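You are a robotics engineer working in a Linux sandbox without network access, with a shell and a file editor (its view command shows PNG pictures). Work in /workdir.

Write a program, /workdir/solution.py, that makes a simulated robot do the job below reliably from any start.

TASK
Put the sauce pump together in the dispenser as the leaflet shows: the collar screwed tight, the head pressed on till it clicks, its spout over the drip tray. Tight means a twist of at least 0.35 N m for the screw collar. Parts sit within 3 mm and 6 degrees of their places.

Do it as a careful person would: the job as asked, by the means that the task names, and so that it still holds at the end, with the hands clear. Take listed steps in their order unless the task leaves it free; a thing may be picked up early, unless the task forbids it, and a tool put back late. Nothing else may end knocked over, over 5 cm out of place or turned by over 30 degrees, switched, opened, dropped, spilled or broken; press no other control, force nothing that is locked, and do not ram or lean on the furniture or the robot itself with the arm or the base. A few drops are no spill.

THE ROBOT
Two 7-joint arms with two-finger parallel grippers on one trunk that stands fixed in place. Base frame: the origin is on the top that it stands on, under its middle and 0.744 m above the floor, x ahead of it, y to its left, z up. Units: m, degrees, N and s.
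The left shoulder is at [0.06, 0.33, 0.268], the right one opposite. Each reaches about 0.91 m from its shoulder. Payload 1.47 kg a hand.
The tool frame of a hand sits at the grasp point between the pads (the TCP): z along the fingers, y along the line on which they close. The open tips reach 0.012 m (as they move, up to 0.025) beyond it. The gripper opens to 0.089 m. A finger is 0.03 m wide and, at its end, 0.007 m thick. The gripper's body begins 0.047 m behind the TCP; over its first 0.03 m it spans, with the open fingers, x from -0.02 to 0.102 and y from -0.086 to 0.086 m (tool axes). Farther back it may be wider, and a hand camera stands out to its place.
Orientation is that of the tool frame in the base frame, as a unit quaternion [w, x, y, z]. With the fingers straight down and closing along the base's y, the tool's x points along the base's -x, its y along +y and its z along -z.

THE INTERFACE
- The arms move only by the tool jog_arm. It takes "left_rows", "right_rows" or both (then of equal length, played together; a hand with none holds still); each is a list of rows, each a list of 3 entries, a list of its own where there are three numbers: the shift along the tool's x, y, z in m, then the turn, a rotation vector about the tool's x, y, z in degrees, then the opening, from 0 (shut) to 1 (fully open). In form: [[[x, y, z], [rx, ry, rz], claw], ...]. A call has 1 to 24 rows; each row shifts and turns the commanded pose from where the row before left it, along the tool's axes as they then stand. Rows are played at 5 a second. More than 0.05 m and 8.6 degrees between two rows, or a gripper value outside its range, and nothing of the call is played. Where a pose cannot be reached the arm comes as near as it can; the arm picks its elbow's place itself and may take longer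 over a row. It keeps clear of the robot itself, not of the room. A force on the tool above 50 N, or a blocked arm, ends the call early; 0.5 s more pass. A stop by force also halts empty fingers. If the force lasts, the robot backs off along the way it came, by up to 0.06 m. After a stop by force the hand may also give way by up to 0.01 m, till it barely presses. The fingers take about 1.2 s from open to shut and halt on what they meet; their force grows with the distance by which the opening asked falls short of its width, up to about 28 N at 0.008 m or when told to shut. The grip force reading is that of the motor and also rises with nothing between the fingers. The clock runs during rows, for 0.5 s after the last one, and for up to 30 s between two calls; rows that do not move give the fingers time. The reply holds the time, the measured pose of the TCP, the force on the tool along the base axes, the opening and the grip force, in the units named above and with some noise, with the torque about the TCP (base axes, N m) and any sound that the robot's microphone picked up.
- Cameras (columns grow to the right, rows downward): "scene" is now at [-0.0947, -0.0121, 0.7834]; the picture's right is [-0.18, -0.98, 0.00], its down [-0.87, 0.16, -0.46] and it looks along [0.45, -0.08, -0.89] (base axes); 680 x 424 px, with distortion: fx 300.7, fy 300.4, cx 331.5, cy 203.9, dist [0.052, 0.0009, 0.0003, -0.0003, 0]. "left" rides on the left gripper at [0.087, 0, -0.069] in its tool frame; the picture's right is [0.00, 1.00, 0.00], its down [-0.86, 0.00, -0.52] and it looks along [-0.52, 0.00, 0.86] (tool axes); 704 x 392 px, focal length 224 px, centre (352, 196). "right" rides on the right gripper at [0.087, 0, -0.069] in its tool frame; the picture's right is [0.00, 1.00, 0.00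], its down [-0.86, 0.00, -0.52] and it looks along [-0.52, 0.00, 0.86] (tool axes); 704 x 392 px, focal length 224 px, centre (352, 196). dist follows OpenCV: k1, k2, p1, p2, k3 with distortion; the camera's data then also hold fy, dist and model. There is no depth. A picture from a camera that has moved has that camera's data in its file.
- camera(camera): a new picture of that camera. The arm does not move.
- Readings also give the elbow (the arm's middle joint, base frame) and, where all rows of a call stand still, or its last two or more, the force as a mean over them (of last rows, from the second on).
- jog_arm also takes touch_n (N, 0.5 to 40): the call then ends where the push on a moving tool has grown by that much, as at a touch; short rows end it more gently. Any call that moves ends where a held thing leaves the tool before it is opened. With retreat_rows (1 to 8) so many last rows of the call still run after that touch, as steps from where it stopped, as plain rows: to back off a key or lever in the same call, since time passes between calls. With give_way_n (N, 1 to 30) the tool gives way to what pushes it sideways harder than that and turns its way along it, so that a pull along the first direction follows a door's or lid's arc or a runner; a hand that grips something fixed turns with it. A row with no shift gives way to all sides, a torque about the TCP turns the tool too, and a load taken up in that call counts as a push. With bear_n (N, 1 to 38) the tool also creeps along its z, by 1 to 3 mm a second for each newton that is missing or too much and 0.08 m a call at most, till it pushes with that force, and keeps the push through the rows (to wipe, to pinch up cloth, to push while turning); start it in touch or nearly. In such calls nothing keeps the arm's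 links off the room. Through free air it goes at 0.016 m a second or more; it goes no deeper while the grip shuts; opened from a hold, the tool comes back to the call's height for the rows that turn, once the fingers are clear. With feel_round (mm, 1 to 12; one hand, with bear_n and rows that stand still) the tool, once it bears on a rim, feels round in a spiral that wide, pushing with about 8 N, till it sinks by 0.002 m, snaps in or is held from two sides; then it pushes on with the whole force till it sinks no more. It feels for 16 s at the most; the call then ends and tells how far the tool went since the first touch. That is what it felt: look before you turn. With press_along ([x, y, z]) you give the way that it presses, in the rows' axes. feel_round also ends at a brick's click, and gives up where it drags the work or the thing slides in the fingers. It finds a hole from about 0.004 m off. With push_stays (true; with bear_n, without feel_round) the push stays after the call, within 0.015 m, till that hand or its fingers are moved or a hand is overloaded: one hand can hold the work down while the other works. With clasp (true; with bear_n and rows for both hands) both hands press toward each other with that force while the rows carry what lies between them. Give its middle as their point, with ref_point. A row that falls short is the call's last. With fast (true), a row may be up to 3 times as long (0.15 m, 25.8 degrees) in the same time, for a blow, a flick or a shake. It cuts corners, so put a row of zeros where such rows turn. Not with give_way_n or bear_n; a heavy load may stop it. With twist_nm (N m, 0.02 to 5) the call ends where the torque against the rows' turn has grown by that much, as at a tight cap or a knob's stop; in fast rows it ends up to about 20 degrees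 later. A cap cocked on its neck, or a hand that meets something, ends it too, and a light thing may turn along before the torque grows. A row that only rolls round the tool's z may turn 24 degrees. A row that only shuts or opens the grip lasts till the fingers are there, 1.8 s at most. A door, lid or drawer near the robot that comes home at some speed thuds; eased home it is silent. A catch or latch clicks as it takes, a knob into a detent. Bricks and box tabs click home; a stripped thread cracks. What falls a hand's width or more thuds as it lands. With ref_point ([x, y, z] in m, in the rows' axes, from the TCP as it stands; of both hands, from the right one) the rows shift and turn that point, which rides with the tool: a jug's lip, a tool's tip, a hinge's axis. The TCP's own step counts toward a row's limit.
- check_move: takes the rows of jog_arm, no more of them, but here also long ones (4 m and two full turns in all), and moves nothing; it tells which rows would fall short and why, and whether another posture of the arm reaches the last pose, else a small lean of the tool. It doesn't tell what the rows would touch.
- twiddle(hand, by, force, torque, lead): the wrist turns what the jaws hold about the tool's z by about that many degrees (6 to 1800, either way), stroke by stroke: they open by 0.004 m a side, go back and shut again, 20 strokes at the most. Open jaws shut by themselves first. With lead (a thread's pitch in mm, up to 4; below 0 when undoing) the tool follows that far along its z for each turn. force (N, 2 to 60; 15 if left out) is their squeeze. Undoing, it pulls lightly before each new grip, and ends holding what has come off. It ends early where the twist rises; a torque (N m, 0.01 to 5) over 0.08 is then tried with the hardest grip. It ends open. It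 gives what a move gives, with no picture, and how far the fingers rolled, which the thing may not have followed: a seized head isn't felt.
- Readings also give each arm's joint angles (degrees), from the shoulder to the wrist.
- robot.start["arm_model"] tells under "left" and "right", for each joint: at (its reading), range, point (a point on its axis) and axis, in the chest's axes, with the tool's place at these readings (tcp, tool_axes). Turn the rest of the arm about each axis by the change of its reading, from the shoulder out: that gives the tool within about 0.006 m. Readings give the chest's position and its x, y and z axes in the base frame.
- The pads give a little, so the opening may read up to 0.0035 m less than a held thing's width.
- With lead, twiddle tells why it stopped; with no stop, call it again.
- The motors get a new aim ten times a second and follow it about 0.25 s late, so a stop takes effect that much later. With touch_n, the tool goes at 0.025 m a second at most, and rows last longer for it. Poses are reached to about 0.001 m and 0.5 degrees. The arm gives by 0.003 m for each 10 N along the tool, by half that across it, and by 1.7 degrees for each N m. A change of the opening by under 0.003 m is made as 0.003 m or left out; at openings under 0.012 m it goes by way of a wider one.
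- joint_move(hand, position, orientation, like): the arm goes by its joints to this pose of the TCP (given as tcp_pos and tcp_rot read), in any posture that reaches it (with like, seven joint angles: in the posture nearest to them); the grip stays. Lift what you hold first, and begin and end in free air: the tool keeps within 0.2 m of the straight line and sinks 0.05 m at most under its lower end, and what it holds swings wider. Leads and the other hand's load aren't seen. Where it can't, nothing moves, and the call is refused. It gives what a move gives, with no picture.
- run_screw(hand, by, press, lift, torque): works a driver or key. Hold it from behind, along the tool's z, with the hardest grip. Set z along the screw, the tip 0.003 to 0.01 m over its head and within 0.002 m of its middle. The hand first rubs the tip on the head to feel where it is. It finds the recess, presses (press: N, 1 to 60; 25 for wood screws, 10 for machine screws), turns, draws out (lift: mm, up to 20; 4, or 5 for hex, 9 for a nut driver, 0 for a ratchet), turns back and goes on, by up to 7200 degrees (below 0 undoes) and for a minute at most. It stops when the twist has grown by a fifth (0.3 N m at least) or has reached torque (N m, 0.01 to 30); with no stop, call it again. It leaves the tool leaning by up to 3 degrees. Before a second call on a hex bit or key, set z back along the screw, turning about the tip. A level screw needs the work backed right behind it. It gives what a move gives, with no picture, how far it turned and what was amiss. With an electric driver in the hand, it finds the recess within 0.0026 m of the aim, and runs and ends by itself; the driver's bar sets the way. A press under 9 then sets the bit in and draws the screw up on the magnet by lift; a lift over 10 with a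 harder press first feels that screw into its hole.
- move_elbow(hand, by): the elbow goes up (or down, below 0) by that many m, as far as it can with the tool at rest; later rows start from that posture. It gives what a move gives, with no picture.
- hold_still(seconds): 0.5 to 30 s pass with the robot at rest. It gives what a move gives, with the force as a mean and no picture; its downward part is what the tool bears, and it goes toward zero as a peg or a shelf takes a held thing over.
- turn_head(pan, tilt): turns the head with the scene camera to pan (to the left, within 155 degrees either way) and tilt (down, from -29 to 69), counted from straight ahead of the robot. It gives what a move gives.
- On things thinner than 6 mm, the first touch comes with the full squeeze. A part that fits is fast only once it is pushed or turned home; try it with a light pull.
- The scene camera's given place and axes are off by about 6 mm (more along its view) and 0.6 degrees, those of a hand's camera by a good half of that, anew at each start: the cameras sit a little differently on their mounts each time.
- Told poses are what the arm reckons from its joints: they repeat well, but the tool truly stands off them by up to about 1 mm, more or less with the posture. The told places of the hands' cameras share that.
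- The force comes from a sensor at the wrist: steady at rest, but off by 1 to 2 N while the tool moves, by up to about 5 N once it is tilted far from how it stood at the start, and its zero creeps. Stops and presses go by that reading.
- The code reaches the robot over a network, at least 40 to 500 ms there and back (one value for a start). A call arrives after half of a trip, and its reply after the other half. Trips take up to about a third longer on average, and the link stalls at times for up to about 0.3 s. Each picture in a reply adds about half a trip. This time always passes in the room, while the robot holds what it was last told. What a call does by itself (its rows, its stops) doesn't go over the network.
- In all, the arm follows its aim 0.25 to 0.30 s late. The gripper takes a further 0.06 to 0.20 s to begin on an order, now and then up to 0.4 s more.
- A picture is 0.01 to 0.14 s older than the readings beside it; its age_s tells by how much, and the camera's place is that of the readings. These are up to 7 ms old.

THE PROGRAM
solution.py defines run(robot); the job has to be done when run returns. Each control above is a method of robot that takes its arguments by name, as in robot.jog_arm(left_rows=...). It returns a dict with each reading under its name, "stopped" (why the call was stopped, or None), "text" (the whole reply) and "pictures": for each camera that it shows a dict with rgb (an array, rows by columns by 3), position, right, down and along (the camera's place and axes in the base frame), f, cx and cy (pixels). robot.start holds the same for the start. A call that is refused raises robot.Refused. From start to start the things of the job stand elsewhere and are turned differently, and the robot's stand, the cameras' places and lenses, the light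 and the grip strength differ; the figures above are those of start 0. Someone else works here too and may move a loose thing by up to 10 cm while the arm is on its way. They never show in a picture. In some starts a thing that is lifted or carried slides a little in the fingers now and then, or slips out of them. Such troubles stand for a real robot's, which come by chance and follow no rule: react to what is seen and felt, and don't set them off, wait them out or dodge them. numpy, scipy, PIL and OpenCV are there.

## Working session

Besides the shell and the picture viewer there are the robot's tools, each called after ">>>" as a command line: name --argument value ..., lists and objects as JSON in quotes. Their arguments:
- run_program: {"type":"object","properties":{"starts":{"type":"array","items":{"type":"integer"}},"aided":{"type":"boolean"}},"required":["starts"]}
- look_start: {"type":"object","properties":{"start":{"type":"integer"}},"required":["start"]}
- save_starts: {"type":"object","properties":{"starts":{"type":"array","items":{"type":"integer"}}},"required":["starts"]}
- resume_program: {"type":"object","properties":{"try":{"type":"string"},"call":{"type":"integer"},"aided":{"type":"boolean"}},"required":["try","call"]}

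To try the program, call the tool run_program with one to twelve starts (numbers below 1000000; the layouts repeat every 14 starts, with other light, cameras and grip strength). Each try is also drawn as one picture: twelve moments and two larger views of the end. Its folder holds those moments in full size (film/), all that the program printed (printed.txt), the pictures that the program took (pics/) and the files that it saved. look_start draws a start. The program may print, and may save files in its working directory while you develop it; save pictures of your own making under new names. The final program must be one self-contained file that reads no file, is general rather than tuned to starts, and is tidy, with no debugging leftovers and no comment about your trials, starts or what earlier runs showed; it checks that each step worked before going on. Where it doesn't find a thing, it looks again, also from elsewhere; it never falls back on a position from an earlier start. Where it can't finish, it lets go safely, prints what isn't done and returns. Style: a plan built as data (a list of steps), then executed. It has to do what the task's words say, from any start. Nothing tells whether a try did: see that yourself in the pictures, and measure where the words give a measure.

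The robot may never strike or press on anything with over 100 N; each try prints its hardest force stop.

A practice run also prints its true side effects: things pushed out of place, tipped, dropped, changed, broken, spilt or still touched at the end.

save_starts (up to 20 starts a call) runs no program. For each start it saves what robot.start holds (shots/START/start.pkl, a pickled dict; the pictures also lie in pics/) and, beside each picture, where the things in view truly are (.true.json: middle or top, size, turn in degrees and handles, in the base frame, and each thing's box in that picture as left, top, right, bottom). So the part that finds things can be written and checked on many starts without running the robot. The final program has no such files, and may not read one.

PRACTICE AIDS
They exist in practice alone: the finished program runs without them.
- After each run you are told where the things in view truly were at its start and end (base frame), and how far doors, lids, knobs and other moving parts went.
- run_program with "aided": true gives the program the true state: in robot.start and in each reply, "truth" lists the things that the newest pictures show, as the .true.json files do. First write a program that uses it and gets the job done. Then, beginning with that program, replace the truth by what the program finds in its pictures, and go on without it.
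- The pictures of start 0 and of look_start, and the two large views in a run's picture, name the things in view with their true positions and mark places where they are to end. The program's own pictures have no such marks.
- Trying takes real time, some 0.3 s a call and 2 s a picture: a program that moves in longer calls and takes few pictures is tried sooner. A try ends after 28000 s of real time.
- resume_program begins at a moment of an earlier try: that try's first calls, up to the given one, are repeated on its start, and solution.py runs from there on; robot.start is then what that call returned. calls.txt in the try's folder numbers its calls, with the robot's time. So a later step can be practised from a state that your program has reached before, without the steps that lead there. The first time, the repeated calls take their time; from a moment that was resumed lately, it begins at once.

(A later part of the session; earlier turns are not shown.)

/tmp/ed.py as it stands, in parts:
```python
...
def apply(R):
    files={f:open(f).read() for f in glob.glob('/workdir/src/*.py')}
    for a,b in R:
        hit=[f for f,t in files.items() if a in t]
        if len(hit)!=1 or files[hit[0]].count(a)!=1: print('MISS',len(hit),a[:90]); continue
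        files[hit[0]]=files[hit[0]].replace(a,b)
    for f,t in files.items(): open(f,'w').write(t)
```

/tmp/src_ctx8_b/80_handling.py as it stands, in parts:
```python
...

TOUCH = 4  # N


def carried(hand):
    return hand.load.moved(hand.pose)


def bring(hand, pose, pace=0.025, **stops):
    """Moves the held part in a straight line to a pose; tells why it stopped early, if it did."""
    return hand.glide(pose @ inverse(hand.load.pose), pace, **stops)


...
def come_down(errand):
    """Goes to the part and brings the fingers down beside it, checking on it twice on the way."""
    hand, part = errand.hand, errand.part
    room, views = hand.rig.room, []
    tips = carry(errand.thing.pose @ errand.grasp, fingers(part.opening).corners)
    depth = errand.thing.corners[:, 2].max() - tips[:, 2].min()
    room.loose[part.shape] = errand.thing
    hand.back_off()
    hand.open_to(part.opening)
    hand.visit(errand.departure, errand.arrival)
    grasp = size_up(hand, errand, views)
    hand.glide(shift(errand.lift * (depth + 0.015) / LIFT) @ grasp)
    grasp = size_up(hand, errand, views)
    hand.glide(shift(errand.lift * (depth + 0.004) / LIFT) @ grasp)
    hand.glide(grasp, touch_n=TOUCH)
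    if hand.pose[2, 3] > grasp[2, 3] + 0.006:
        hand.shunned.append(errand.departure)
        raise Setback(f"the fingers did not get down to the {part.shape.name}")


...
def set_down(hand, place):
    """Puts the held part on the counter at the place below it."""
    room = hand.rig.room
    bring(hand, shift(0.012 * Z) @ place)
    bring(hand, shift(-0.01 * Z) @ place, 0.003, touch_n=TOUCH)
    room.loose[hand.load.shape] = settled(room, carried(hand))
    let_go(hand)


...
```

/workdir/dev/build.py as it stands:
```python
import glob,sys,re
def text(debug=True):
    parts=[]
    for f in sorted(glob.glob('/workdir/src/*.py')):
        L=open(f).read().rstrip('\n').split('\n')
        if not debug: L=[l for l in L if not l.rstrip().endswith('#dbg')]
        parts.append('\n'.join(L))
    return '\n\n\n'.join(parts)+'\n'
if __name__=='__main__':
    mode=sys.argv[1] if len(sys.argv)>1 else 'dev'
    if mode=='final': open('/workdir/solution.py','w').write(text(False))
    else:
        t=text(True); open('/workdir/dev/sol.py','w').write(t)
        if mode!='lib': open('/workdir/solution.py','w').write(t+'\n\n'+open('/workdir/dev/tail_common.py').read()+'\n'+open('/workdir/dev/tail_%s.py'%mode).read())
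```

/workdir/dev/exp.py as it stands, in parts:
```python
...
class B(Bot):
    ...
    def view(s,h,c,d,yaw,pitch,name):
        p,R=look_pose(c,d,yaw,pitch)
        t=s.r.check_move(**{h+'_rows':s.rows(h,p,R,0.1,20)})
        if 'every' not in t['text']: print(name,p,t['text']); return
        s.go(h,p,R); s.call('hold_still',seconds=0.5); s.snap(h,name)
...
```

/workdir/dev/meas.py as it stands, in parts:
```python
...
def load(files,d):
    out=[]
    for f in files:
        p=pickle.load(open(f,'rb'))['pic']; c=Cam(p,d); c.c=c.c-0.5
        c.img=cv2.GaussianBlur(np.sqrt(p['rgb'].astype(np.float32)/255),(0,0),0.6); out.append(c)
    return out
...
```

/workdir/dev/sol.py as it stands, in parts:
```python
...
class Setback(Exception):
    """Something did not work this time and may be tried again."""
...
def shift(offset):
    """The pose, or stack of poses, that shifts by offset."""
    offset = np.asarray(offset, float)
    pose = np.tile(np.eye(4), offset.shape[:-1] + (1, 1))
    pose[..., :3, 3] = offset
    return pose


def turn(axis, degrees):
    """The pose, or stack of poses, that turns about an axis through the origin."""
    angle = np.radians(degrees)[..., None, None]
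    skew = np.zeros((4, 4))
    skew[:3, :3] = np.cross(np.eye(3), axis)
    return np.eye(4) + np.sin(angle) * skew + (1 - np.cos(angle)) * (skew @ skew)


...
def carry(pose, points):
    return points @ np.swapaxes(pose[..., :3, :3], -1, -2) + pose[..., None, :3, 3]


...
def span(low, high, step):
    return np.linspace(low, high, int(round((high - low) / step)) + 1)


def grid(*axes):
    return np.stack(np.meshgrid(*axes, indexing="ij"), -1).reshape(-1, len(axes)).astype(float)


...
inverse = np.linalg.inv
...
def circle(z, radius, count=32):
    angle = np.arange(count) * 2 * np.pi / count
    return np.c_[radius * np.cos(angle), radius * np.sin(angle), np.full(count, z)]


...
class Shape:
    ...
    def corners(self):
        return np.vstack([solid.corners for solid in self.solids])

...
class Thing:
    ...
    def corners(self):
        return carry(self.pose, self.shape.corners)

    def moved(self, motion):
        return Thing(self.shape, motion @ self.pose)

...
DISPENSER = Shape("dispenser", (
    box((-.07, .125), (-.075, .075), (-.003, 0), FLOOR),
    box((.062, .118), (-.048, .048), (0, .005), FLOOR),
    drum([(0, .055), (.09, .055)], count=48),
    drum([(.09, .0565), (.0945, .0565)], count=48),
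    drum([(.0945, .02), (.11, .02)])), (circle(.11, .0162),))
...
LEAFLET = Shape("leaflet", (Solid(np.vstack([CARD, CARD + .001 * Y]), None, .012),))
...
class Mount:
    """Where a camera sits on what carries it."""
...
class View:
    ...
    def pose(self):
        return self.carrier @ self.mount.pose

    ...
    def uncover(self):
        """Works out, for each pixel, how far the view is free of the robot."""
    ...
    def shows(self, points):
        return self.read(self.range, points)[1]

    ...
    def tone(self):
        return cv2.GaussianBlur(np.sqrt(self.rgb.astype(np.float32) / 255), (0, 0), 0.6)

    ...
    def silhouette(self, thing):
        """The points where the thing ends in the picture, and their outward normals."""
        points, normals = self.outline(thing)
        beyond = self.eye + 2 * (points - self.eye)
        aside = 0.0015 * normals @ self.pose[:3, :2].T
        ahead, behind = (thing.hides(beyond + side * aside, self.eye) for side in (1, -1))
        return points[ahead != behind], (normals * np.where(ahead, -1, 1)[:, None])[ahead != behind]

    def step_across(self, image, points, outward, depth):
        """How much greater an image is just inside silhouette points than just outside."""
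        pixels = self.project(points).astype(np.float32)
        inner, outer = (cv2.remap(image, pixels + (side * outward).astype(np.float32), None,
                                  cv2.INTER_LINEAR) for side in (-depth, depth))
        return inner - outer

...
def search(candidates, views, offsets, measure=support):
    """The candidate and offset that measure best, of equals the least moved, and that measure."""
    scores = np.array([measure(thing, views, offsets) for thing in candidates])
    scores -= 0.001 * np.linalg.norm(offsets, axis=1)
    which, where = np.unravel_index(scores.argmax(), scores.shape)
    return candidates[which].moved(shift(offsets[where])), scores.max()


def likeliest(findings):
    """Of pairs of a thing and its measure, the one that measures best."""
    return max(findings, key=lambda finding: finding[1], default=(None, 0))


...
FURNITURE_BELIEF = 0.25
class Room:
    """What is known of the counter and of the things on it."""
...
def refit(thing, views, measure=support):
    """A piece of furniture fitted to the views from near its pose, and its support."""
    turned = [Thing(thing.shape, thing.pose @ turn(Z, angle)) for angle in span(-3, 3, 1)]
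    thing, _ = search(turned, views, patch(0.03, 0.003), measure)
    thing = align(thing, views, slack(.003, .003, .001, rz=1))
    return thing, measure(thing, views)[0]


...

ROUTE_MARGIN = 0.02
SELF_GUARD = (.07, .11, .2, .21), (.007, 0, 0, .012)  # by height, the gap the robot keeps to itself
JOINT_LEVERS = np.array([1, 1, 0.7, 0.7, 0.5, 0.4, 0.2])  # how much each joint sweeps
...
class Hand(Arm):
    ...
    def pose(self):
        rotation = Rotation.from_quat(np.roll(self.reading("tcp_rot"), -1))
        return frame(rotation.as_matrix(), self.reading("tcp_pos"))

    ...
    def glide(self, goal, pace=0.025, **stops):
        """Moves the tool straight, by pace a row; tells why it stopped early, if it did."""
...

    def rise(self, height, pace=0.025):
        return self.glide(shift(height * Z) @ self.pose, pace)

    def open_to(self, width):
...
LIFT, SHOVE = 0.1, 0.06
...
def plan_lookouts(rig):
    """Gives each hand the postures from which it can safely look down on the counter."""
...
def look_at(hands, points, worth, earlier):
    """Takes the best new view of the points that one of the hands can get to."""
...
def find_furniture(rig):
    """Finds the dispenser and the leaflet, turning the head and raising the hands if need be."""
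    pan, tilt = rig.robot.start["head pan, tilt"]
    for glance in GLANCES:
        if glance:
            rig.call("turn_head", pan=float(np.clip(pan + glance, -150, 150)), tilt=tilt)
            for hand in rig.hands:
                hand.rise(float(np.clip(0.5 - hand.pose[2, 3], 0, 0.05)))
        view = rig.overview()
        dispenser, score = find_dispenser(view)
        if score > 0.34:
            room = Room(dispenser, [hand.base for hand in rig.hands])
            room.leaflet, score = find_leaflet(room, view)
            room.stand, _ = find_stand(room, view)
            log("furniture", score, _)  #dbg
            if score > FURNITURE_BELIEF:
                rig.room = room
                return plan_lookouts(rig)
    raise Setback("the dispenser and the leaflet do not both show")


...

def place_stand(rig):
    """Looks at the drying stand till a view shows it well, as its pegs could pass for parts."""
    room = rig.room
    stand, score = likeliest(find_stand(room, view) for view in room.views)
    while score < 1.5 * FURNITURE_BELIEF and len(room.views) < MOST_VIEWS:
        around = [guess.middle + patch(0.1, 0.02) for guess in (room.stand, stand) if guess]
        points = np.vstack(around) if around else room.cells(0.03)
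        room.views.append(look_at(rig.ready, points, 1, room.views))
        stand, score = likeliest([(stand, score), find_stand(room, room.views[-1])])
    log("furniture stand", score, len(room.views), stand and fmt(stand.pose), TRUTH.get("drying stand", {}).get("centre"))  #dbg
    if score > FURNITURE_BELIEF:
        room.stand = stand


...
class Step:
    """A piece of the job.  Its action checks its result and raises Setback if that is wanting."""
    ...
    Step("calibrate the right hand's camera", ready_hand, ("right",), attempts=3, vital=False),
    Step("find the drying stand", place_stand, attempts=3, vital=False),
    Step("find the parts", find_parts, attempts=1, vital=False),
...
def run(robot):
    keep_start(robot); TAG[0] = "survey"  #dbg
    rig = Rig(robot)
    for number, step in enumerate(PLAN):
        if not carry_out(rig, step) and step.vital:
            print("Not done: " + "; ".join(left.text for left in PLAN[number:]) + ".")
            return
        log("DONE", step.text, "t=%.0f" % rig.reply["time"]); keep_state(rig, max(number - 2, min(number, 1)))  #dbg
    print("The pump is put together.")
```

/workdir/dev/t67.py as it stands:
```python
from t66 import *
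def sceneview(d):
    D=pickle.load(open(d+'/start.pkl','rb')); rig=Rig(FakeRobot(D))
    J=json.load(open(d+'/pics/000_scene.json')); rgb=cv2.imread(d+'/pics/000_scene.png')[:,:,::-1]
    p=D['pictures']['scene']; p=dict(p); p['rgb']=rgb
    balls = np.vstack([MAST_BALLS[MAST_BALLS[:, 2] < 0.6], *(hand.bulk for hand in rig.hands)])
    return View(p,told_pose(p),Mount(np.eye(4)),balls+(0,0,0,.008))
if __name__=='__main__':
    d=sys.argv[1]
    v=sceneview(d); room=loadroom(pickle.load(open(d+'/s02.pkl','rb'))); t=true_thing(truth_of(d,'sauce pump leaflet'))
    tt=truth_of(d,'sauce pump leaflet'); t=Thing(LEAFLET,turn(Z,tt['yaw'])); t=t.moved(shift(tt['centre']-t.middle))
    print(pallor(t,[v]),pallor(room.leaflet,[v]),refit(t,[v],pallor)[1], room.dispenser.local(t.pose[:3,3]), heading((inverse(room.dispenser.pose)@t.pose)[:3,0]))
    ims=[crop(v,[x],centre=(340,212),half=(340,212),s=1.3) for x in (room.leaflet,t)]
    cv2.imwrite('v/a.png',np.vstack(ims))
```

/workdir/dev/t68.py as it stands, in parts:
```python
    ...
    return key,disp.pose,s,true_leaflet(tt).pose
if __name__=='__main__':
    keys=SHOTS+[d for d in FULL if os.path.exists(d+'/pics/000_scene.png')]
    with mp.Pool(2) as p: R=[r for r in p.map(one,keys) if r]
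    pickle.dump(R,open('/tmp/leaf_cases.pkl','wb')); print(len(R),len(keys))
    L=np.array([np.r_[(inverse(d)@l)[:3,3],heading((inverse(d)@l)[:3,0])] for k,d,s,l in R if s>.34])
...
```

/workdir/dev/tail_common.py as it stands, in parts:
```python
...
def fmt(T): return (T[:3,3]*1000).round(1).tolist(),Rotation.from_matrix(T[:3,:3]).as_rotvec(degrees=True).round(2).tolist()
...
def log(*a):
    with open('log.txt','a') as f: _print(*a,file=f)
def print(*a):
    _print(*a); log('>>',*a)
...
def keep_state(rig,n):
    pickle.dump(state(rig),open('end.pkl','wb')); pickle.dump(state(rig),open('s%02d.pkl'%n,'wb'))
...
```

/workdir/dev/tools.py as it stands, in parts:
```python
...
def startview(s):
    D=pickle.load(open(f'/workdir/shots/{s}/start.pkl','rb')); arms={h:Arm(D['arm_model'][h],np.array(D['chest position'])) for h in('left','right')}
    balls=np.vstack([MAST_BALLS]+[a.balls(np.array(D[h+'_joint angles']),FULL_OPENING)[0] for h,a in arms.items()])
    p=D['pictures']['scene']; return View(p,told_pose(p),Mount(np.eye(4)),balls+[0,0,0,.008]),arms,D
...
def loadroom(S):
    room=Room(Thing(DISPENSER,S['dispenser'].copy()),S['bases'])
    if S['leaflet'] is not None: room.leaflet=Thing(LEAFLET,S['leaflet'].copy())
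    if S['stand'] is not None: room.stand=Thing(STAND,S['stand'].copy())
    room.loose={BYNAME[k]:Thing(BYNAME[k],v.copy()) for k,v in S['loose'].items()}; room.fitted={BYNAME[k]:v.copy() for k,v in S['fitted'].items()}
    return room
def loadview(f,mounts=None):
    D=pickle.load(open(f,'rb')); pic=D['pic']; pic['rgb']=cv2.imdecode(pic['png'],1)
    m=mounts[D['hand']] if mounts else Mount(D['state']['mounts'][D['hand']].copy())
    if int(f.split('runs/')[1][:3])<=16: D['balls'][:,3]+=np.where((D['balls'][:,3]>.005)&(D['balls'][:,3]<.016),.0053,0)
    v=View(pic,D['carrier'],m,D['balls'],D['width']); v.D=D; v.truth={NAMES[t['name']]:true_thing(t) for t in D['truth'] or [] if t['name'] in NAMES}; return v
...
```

View /workdir/v/a.png

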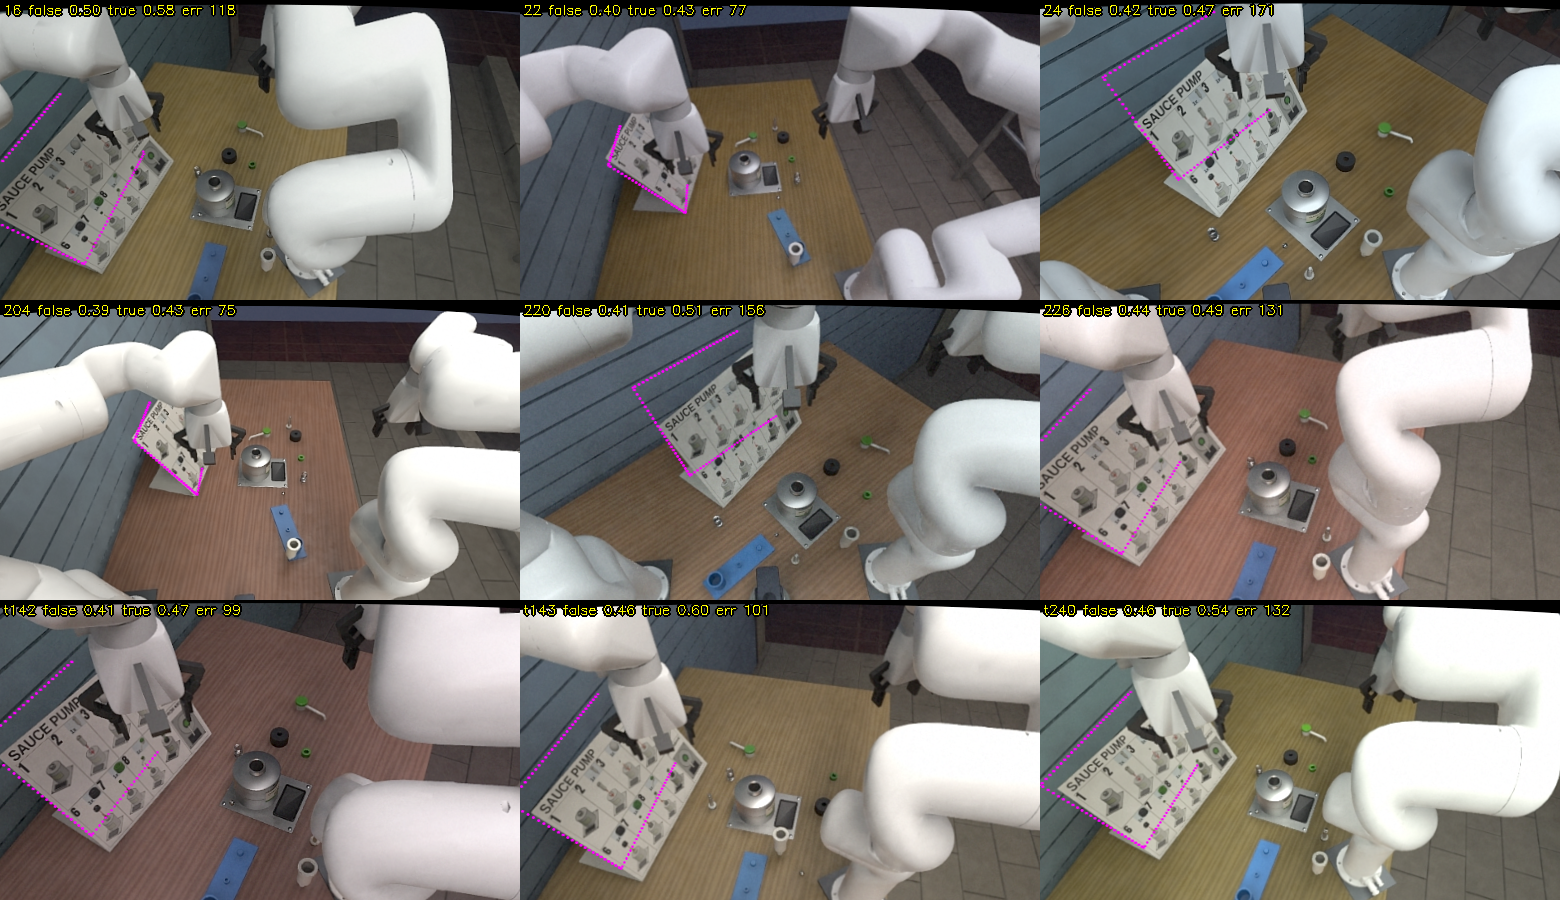

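```bash
cd /workdir; grep -n "pallor" src/*.py; cat > dev/t69.py <<'E'
from t68 import *
def mk(depth,k,chan):
    @evidence
    def pal(thing, view, offsets):
        points, outward = view.silhouette(thing)
        key=(k,chan)
        if key not in view.glitters: view.glitters[key]=cv2.morphologyEx(np.log((view.tone.min(2) if chan else view.tone[...,2]) + 0.1),cv2.MORPH_CLOSE,np.ones((k,k)))
        step = np.clip(view.step_across(view.glitters[key], points + offsets, outward, depth)/0.2,-1,1)
        return step, view.shows(points + offsets)
    return pal
VAR={'3,5,min':mk(3,5,1),'4,7,min':mk(4,7,1)}
def one(c):
    key,d,s,l=c
    v=startview(key)[0] if isinstance(key,int) else sceneview(key)
    T=Thing(LEAFLET,l); out={}
    behind = d @ shift((-0.28, 0, -0.003))
    turned = [Thing(LEAFLET, behind @ turn(Z, 90 + angle)) for angle in span(-40, 40, 2.5)]
    offsets = grid(span(-.15, .15, .0075), span(-.24, .24, .0075), [0]) @ behind[:3, :3].T
    err=np.array([np.linalg.norm(t.corners[None]+offsets[:,None]-T.corners,axis=2).max(1) for t in turned])
    for n,m in VAR.items():
        sc=np.array([m(t,[v],offsets) for t in turned])
        out[n]=sc[err<.035].max(),sc[err>.09].max(),err.ravel()[sc.argmax()]
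    return key,out
if __name__=='__main__':
    C=pickle.load(open('/tmp/leaf_cases.pkl','rb'))
    with mp.Pool(2) as p: R=p.map(one,C)
    for n in VAR:
        M=sorted((round(o[n][0]-o[n][1],2),round(o[n][0],2),str(k)[-7:]) for k,o in R)
        print(n,M[:8],'median',M[len(M)//2][0],'min true',min(m[1] for m in M),'max false',max(o[n][1] for k,o in R),'errs',sorted((round(o[n][2]*1000),str(k)[-4:]) for k,o in R)[-6:])
E
time OMP_NUM_THREADS=1 python dev/t69.py 2>&1 | sed 's/np.float64//g'
```

```text
src/30_vision.py:230:def pallor(thing, view, offsets):
src/50_room.py:89:    return refit(search(turned, [view], offsets, pallor)[0], [view], pallor)
src/90_plan.py:38:    leaflet, score = refit(room.leaflet, room.views, pallor)
3,5,min [((0.06), (0.44), '22'), ((0.08), (0.48), '204'), ((0.13), (0.46), '5'), ((0.13), (0.56), '500003'), ((0.14), (0.46), 'tart187'), ((0.16), (0.48), 'tart243'), ((0.16), (0.49), 'tart246'), ((0.16), (0.54), '39')] median 0.27 min true 0.44 max false 0.4917884033263911 errs [(36, 't153'), (36, 't172'), (41, '224'), (43, '20'), (45, 't240'), (48, '204')]
4,7,min [((0.04), (0.47), '22'), ((0.04), (0.48), '204'), ((0.14), (0.54), 'tart162'), ((0.16), (0.54), 'tart246'), ((0.16), (0.6), 'tart180'), ((0.18), (0.65), '26'), ((0.19), (0.53), 'tart187'), ((0.19), (0.54), '5')] median 0.27 min true 0.47 max false 0.4847686506798684 errs [(36, 't154'), (36, 't172'), (37, 't162'), (43, '20'), (43, '22'), (48, '204')]
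real	5m14.393s
user	8m40.876s
sys	1m29.407s
```

```bash
cd /workdir; cat /tmp/ed.py; cat > /tmp/e1.py <<'E'
import sys; sys.path.insert(0,'/tmp')
from ed import apply
apply([
('''    def stir(self, reach):''','''    @cached_property
    def paleness(self):
        """How pale each pixel is, once print and thin dark lines are filled in."""
        return cv2.morphologyEx(np.log(self.tone.min(2) + 0.1), cv2.MORPH_CLOSE, np.ones((7, 7)))

    def stir(self, reach):'''),
('''    step = view.step_across(np.log(view.tone[..., 2] + 0.1), points + offsets, outward, 2)
''','''    step = view.step_across(view.paleness, points + offsets, outward, 3)
'''),
('''def find_leaflet(room, view):''','''def find_leaflet(room, views):'''),
('''    return refit(search(turned, [view], offsets, pallor)[0], [view], pallor)''','''    return refit(search(turned, views, offsets, pallor)[0], views, pallor)'''),
('''            room.leaflet, score = find_leaflet(room, view)''','''            room.leaflet, score = find_leaflet(room, [view])'''),
])
E
python /tmp/e1.py; cat > dev/t71.py <<'E'
from t68 import *
def one(c):
    key,d,s,l=c
    v=startview(key)[0] if isinstance(key,int) else sceneview(key)
    T=Thing(LEAFLET,l); room=Room(Thing(DISPENSER,d),[]); E=lambda t:round(np.linalg.norm(t.corners-T.corners,axis=1).max()*1000)
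    t,s=find_leaflet(room,[v]); out=[E(t),round(s,2)]
    if not isinstance(key,int):
        S=pickle.load(open(key+'/s02.pkl','rb')); mounts={k:Mount(x) for k,x in S['mounts'].items()}; room=loadroom(S)
        V=[loadview(f,mounts) for f in sorted(glob.glob(key+'/v???.pkl'))[:6]]
        for w in V: w.uncover()
        a,sa=refit(t,V[:3],pallor); b,sb=refit(a if sa>.25 else t,V,pallor); t0=time.process_time(); c,sc=find_leaflet(room,V) if int(key[5:8])>=37 else (b,sb)
        off=[refit(t.moved(shift(o)),V,pallor)[1] for o in circle(0,.1,4)] if int(key[5:8])>=37 else [0]
        out+=[E(a),round(sa,2),E(b),round(sb,2),E(c),round(sc,2),round(max(off),2),round(time.process_time()-t0)]
    return str(key)[-3:],out
if __name__=='__main__':
    C=pickle.load(open('/tmp/leaf_cases.pkl','rb'))
    with mp.Pool(2) as p: R=p.map(one,C,1)
    pickle.dump(R,open('/tmp/t71.pkl','wb'))
    print('scene',sorted((o[0],o[1],k) for k,o in R)[-6:],min(o[1] for k,o in R))
    H=[(k,o) for k,o in R if len(o)>2]
    for n,i in (('first',2),('both',4),('afresh',6)): print(n,sorted((o[i],o[i+1],k) for k,o in H)[-6:],sorted(o[i+1] for k,o in H)[:5])
    print('wrong',sorted(o[8] for k,o in H)[-8:],max(o[9] for k,o in H))
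E
time OMP_NUM_THREADS=1 python dev/t71.py 2>&1 | sed 's/np.float64//g'
```

```text
import glob
def apply(R):
    files={f:open(f).read() for f in glob.glob('/workdir/src/*.py')}
    for a,b in R:
        hit=[f for f,t in files.items() if a in t]
        if len(hit)!=1 or files[hit[0]].count(a)!=1: print('MISS',len(hit),a[:90]); continue
        files[hit[0]]=files[hit[0]].replace(a,b)
    for f,t in files.items(): open(f,'w').write(t)
scene [(35, (0.57), '247'), (36, (0.51), '261'), (41, (0.46), '156'), (41, (0.55), '240'), (45, (0.47), '204'), (46, (0.51), '20')] 0.36
first [(7, (0.32), '139'), (7, (0.5), '255'), (8, (0.26), '147'), (9, (0.31), '181'), (9, (0.31), '181'), (11, (0.42), '133')] [(0.12), (0.13), (0.2), (0.22), (0.24)]
both [(6, (0.46), '258'), (6, (0.51), '174'), (7, (0.36), '181'), (7, (0.36), '181'), (7, (0.38), '160'), (7, (0.44), '132')] [(0.34), (0.36), (0.36), (0.36), (0.37)]
afresh [(6, (0.45), '179'), (6, (0.51), '174'), (7, (0.36), '181'), (7, (0.36), '181'), (7, (0.38), '160'), (7, (0.44), '132')] [(0.34), (0.36), (0.36), (0.36), (0.37)]
wrong [(0.3), (0.31), (0.32), (0.32), (0.33), (0.34), (0.35), (0.36)] 13
real	5m41.126s
user	9m45.181s
sys	1m11.960s
```

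```bash
cd /workdir; cat > /tmp/e2.py <<'E'
import sys; sys.path.insert(0,'/tmp')
from ed import apply
apply([
('''def place_stand(rig):''','''def place_leaflet(rig):
    """Seeks the leaflet anew in the close views, as the arms have to keep well off it."""
    room = rig.room
    leaflet, score = likeliest([refit(room.leaflet, room.views, pallor),
                                find_leaflet(room, room.views)])
    log("furniture leaflet", score, fmt(inverse(room.leaflet.pose) @ leaflet.pose))  #dbg
    if score < FURNITURE_BELIEF:
        foot = carry(room.leaflet.pose, grid(span(-0.24, 0.24, 0.02), [-0.11], [0.01]))
        room.views.append(look_at(rig.ready, foot, 1, room.views))
        raise Setback("the views do not agree on it")
    room.leaflet = leaflet
    plan_lookouts(rig)


def place_stand(rig):'''),
('''    Step("find the drying stand"''','''    Step("find the leaflet", place_leaflet, attempts=4, vital=False),
    Step("find the drying stand"'''),
('keep_state(rig, max(number - 2, min(number, 1)))','keep_state(rig, max(number - 3, min(number, 1)))'),
('''    def rise(self, height, pace=0.025):
        return self.glide(shift(height * Z) @ self.pose, pace)
''','''    def cross(self, goal):
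        """Moves the tool straight through what ought to be free air."""
        if self.glide(goal) and np.linalg.norm((self.pose - goal)[:3, 3]) > 0.02:
            self.shunned.append(self.posture)
            raise Setback(f"the {self.name} arm has met something")

    def feel_to(self, goal, pace=0.025):
        """Moves the tool straight till it touches; a slanting sensor errs more and is allowed more."""
        self.glide(goal, pace, touch_n=TOUCH * (2 - float(goal[2, 2]) ** 2))
'''),
('''                hand.rise(float(np.clip(0.5 - hand.pose[2, 3], 0, 0.05)))''',
 '''                hand.glide(shift(np.clip(0.5 - hand.pose[2, 3], 0, 0.05) * Z) @ hand.pose)'''),
('''TOUCH = 4  # N


def carried''','''
def carried'''),
('''ROUTE_MARGIN = 0.02
''','''TOUCH = 4  # N
ROUTE_MARGIN = 0.02
'''),
('''    hand.glide(shift(errand.lift * (depth + 0.015) / LIFT) @ grasp)''','''    hand.cross(shift(errand.lift * (depth + 0.015) / LIFT) @ grasp)'''),
('''    hand.glide(shift(errand.lift * (depth + 0.004) / LIFT) @ grasp)
    hand.glide(grasp, touch_n=TOUCH)''','''    hand.cross(shift(errand.lift * (depth + 0.004) / LIFT) @ grasp)
    hand.feel_to(grasp)'''),
('''    room = hand.rig.room
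    bring(hand, shift(0.012 * Z) @ place)
    bring(hand, shift(-0.01 * Z) @ place, 0.003, touch_n=TOUCH)
''','''    room, goal = hand.rig.room, place @ inverse(hand.load.pose)
    hand.cross(shift(0.012 * Z) @ goal)
    hand.feel_to(shift(-0.01 * Z) @ goal, 0.003)
'''),
])
E
grep -n "\.rise(" src/*.py dev/tail_*.py | cut -c1-120; python /tmp/e2.py; head -8 src/80_handling.py; cat > dev/t72.py <<'E'
from t68 import *
def one(c):
    key,d,s,l=c
    T=Thing(LEAFLET,l); E=lambda t:round(np.linalg.norm(t.corners-T.corners,axis=1).max()*1000)
    S=pickle.load(open(key+'/s02.pkl','rb')); mounts={k:Mount(x) for k,x in S['mounts'].items()}; room=loadroom(S)
    V=[loadview(f,mounts) for f in sorted(glob.glob(key+'/v???.pkl'))[:6]]
    for w in V: w.uncover()
    t0=time.process_time(); c,sc=find_leaflet(room,V)
    return E(c),round(sc,2),round(refit(T,V,pallor)[1],2),round(time.process_time()-t0),key[-3:]
if __name__=='__main__':
    C=[c for c in pickle.load(open('/tmp/leaf_cases.pkl','rb')) if not isinstance(c[0],int) and int(c[0][5:8])<37]
    with mp.Pool(2) as p: R=p.map(one,C,1)
    print(len(R),sorted(R)[-6:])
E
time OMP_NUM_THREADS=1 python dev/t72.py 2>&1 | sed 's/np.float64//g'
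```

```text
src/90_plan.py:14:                hand.rise(float(np.clip(0.5 - hand.pose[2, 3], 0, 0.05)))
# ---------------------------------------------------------------- handling the parts


def carried(hand):
    return hand.load.moved(hand.pose)


def bring(hand, pose, pace=0.025, **stops):
52 [(5, (0.43), (0.43), 11, '184'), (5, (0.43), (0.43), 12, '154'), (5, (0.45), (0.45), 11, '162'), (5, (0.46), (0.46), 12, '132'), (5, (0.49), (0.49), 14, '146'), (7, (0.34), (0.34), 11, '140')]
real	5m0.360s
user	8m47.539s
sys	0m58.512s
```

```bash
cd /workdir; for d in runs/034_* runs/037_* runs/042_*; do awk -v d=$d '/^errand/{e=$2" "$4} /lost at/{print d, "LOST", e} /HEARD.*thud/{print d, "thud", e, "prev:", substr(p,1,60)} {p=$0}' $d/log.txt; done | sed 's/runs.//; s/_start/ /' | cut -c1-120
```

```text
034 174 LOST plunger True
034 182 thud collar True prev:    glide [ -0.2   0.1 -88. ] off [ 0.6 -0.8  0.6] [-0.  0. -
034 182 LOST collar True
034 182 thud portion left prev:    travel left [67. 25.  1. 86. -7. 68. 70.] [-0.4 -0.1  0.5
034 182 LOST portion left
037 242 LOST barrel True
037 244 LOST spring False
037 251 thud barrel True prev:    glide [  0.1  -0.  -12. ] off [-0.1 -0.3 -0.5] [-0. -0. -
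037 251 LOST barrel True
037 251 thud spring True prev:    travel left [ 45.   6.  42. 125. -11.  58.   2.] [ 1.1 -0
037 251 LOST spring True
042 255 LOST spring True
042 262 LOST plunger True
042 262 thud plunger False prev:    glide [-86.4   3.4  65.8] off [ 14.7 -10.1  99.4] [-3.3 -
```

```bash
cd /workdir; python - <<'E'
import sys; sys.path.insert(0,'/tmp')
from ed import apply
apply([('"""Moves the tool straight till it touches; a slanting sensor errs more and is allowed more."""','"""Moves the tool straight till it touches, more firmly where slant misleads the sensor."""')])
E
python dev/build.py final; awk 'length>100' solution.py; python dev/build.py main; python -c "import solution"; cat dev/tail_common.py | head -70; cat dev/lg.sh; cp -r src /tmp/src_ctx9_a
```

```text
import pickle, time
np.set_printoptions(precision=4, suppress=True, linewidth=200)
NOMINAL=frame(Rotation.from_matrix(np.array([[0,1,0],[-0.8563,0,-0.5165],[-0.5165,0,0.8563]]).T).as_matrix(),[0.087,0,-0.069])
def fmt(T): return (T[:3,3]*1000).round(1).tolist(),Rotation.from_matrix(T[:3,:3]).as_rotvec(degrees=True).round(2).tolist()
COUNT=[0]; TAG=['']; TRUTH={}
def state(rig):
    r=rig.room
    return dict(dispenser=r.dispenser.pose.copy(),leaflet=r.leaflet and r.leaflet.pose.copy(),stand=r.stand and r.stand.pose.copy(),loose={k.name:t.pose.copy() for k,t in r.loose.items()},fitted={k.name:t.copy() for k,t in r.fitted.items()},mounts={h.name:h.mount.pose.copy() for h in rig.hands},bases=[h.base for h in rig.hands])
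def record(hand, view, reply):
    pic=dict(reply['pictures'][hand.name]); pic['png']=cv2.imencode('.png',pic.pop('rgb'))[1]
    for t in reply.get('truth',[]): TRUTH[t['name']]=t
    pickle.dump(dict(pic=pic,hand=hand.name,carrier=view.carrier,balls=view.balls,width=view.width,truth=reply.get('truth'),tag=TAG[0],load=hand.load and (hand.load.shape.name,hand.load.pose.copy()),state=state(hand.rig),time=hand.rig.reply['time']),open('v%03d.pkl'%COUNT[0],'wb'))
    log('   picture',COUNT[0],hand.name,TAG[0],'t=%.0f'%hand.rig.reply['time'],'cpu=%.0f'%time.process_time())
    COUNT[0]+=1
_print=print
def log(*a):
    with open('log.txt','a') as f: _print(*a,file=f)
def print(*a):
    _print(*a); log('>>',*a)
NAMES={'pump barrel':BARREL,'valve ball':BALL,'pump spring':SPRING,'pump plunger':PLUNGER,'portion ring':RING,'screw collar':COLLAR,'pump head':HEAD}
def wrong(thing, pose=np.eye(4)):
    for n,t in TRUTH.items():
        if NAMES.get(n) is thing.shape:
            c=thing.corners; lo,hi=thing.shape.corners.min(0),thing.shape.corners.max(0); mid=carry(thing.pose,((lo+hi)/2)[None])[0]
            if thing.shape is HEAD: mid=carry(thing.pose,np.array([[.0345,0,.0145]]))[0]
            return 'err',((mid-t['centre'])@pose[:3,:3]*1000).round(1).tolist(),'lean %.1f/%s'%(lean(thing.pose),t['tilt']),'yaw %.0f'%wrap(heading(thing.pose[:3,0])-t['yaw']+90) if thing.shape is HEAD else ''
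def resumed(robot,d,f='end.pkl',load=None):
    s=int(d.split('start')[-1]); import os
    D=pickle.load(open(f'/workdir/{d}/start.pkl' if os.path.exists(f'/workdir/{d}/start.pkl') else f'/workdir/shots/{s}/start.pkl','rb'))
    class R: pass
    r=R(); r.start=D; rig=Rig(r); rig.robot=robot; rig.call('hold_still',seconds=0.5)
    S=pickle.load(open(f'/workdir/{d}/{f}','rb')); V=S; S=S.get('state',S); B={s.name:s for s in PARTS}
    room=rig.room=Room(Thing(DISPENSER,S['dispenser']),S['bases']); room.leaflet=Thing(LEAFLET,S['leaflet']); room.stand=Thing(STAND,S['stand'])
    room.loose={B[k]:Thing(B[k],v) for k,v in S['loose'].items()}; room.fitted={B[k]:v for k,v in S["fitted"].items()}
    for h in rig.hands:
        h.mount.pose=S['mounts'][h.name]; h.claw=min(1,h.width/FULL_OPENING); h.perch=h.pose[:3,3]
        if V.get('load') and V['hand']==h.name: h.load=Thing(B[V['load'][0]],V['load'][1]); h.claw=0
    plan_lookouts(rig); rig.ready=list(rig.hands)
    return rig
def keep_start(robot):
    pickle.dump({**robot.start,'pictures':{k:{a:b for a,b in p.items() if a!='rgb'} for k,p in robot.start['pictures'].items()}},open('start.pkl','wb'))
def keep_state(rig,n):
    pickle.dump(state(rig),open('end.pkl','wb')); pickle.dump(state(rig),open('s%02d.pkl'%n,'wb'))
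PROBE=[lambda h:'']
def probe_head(hand):
    r=hand.rig.robot.camera(camera=hand.name)
    return [(t['tilt'],t['centre'][2]) for t in r['truth'] if t['name']=='pump head']
def go_on(rig,first,last=99):
    for step in PLAN[first:last]:
        if not carry_out(rig,step): return print('Not done',step.text)
        log('DONE',step.text)
    print('done')
for d in "$@"; do echo "== $d"; grep -E "${P:-errand|in hand|fitted|lowered|inspect|stroke|>>|Error}" $d/log.txt | cut -c1-${W:-170}; grep -A12 Traceback $d/printed.txt; done
```

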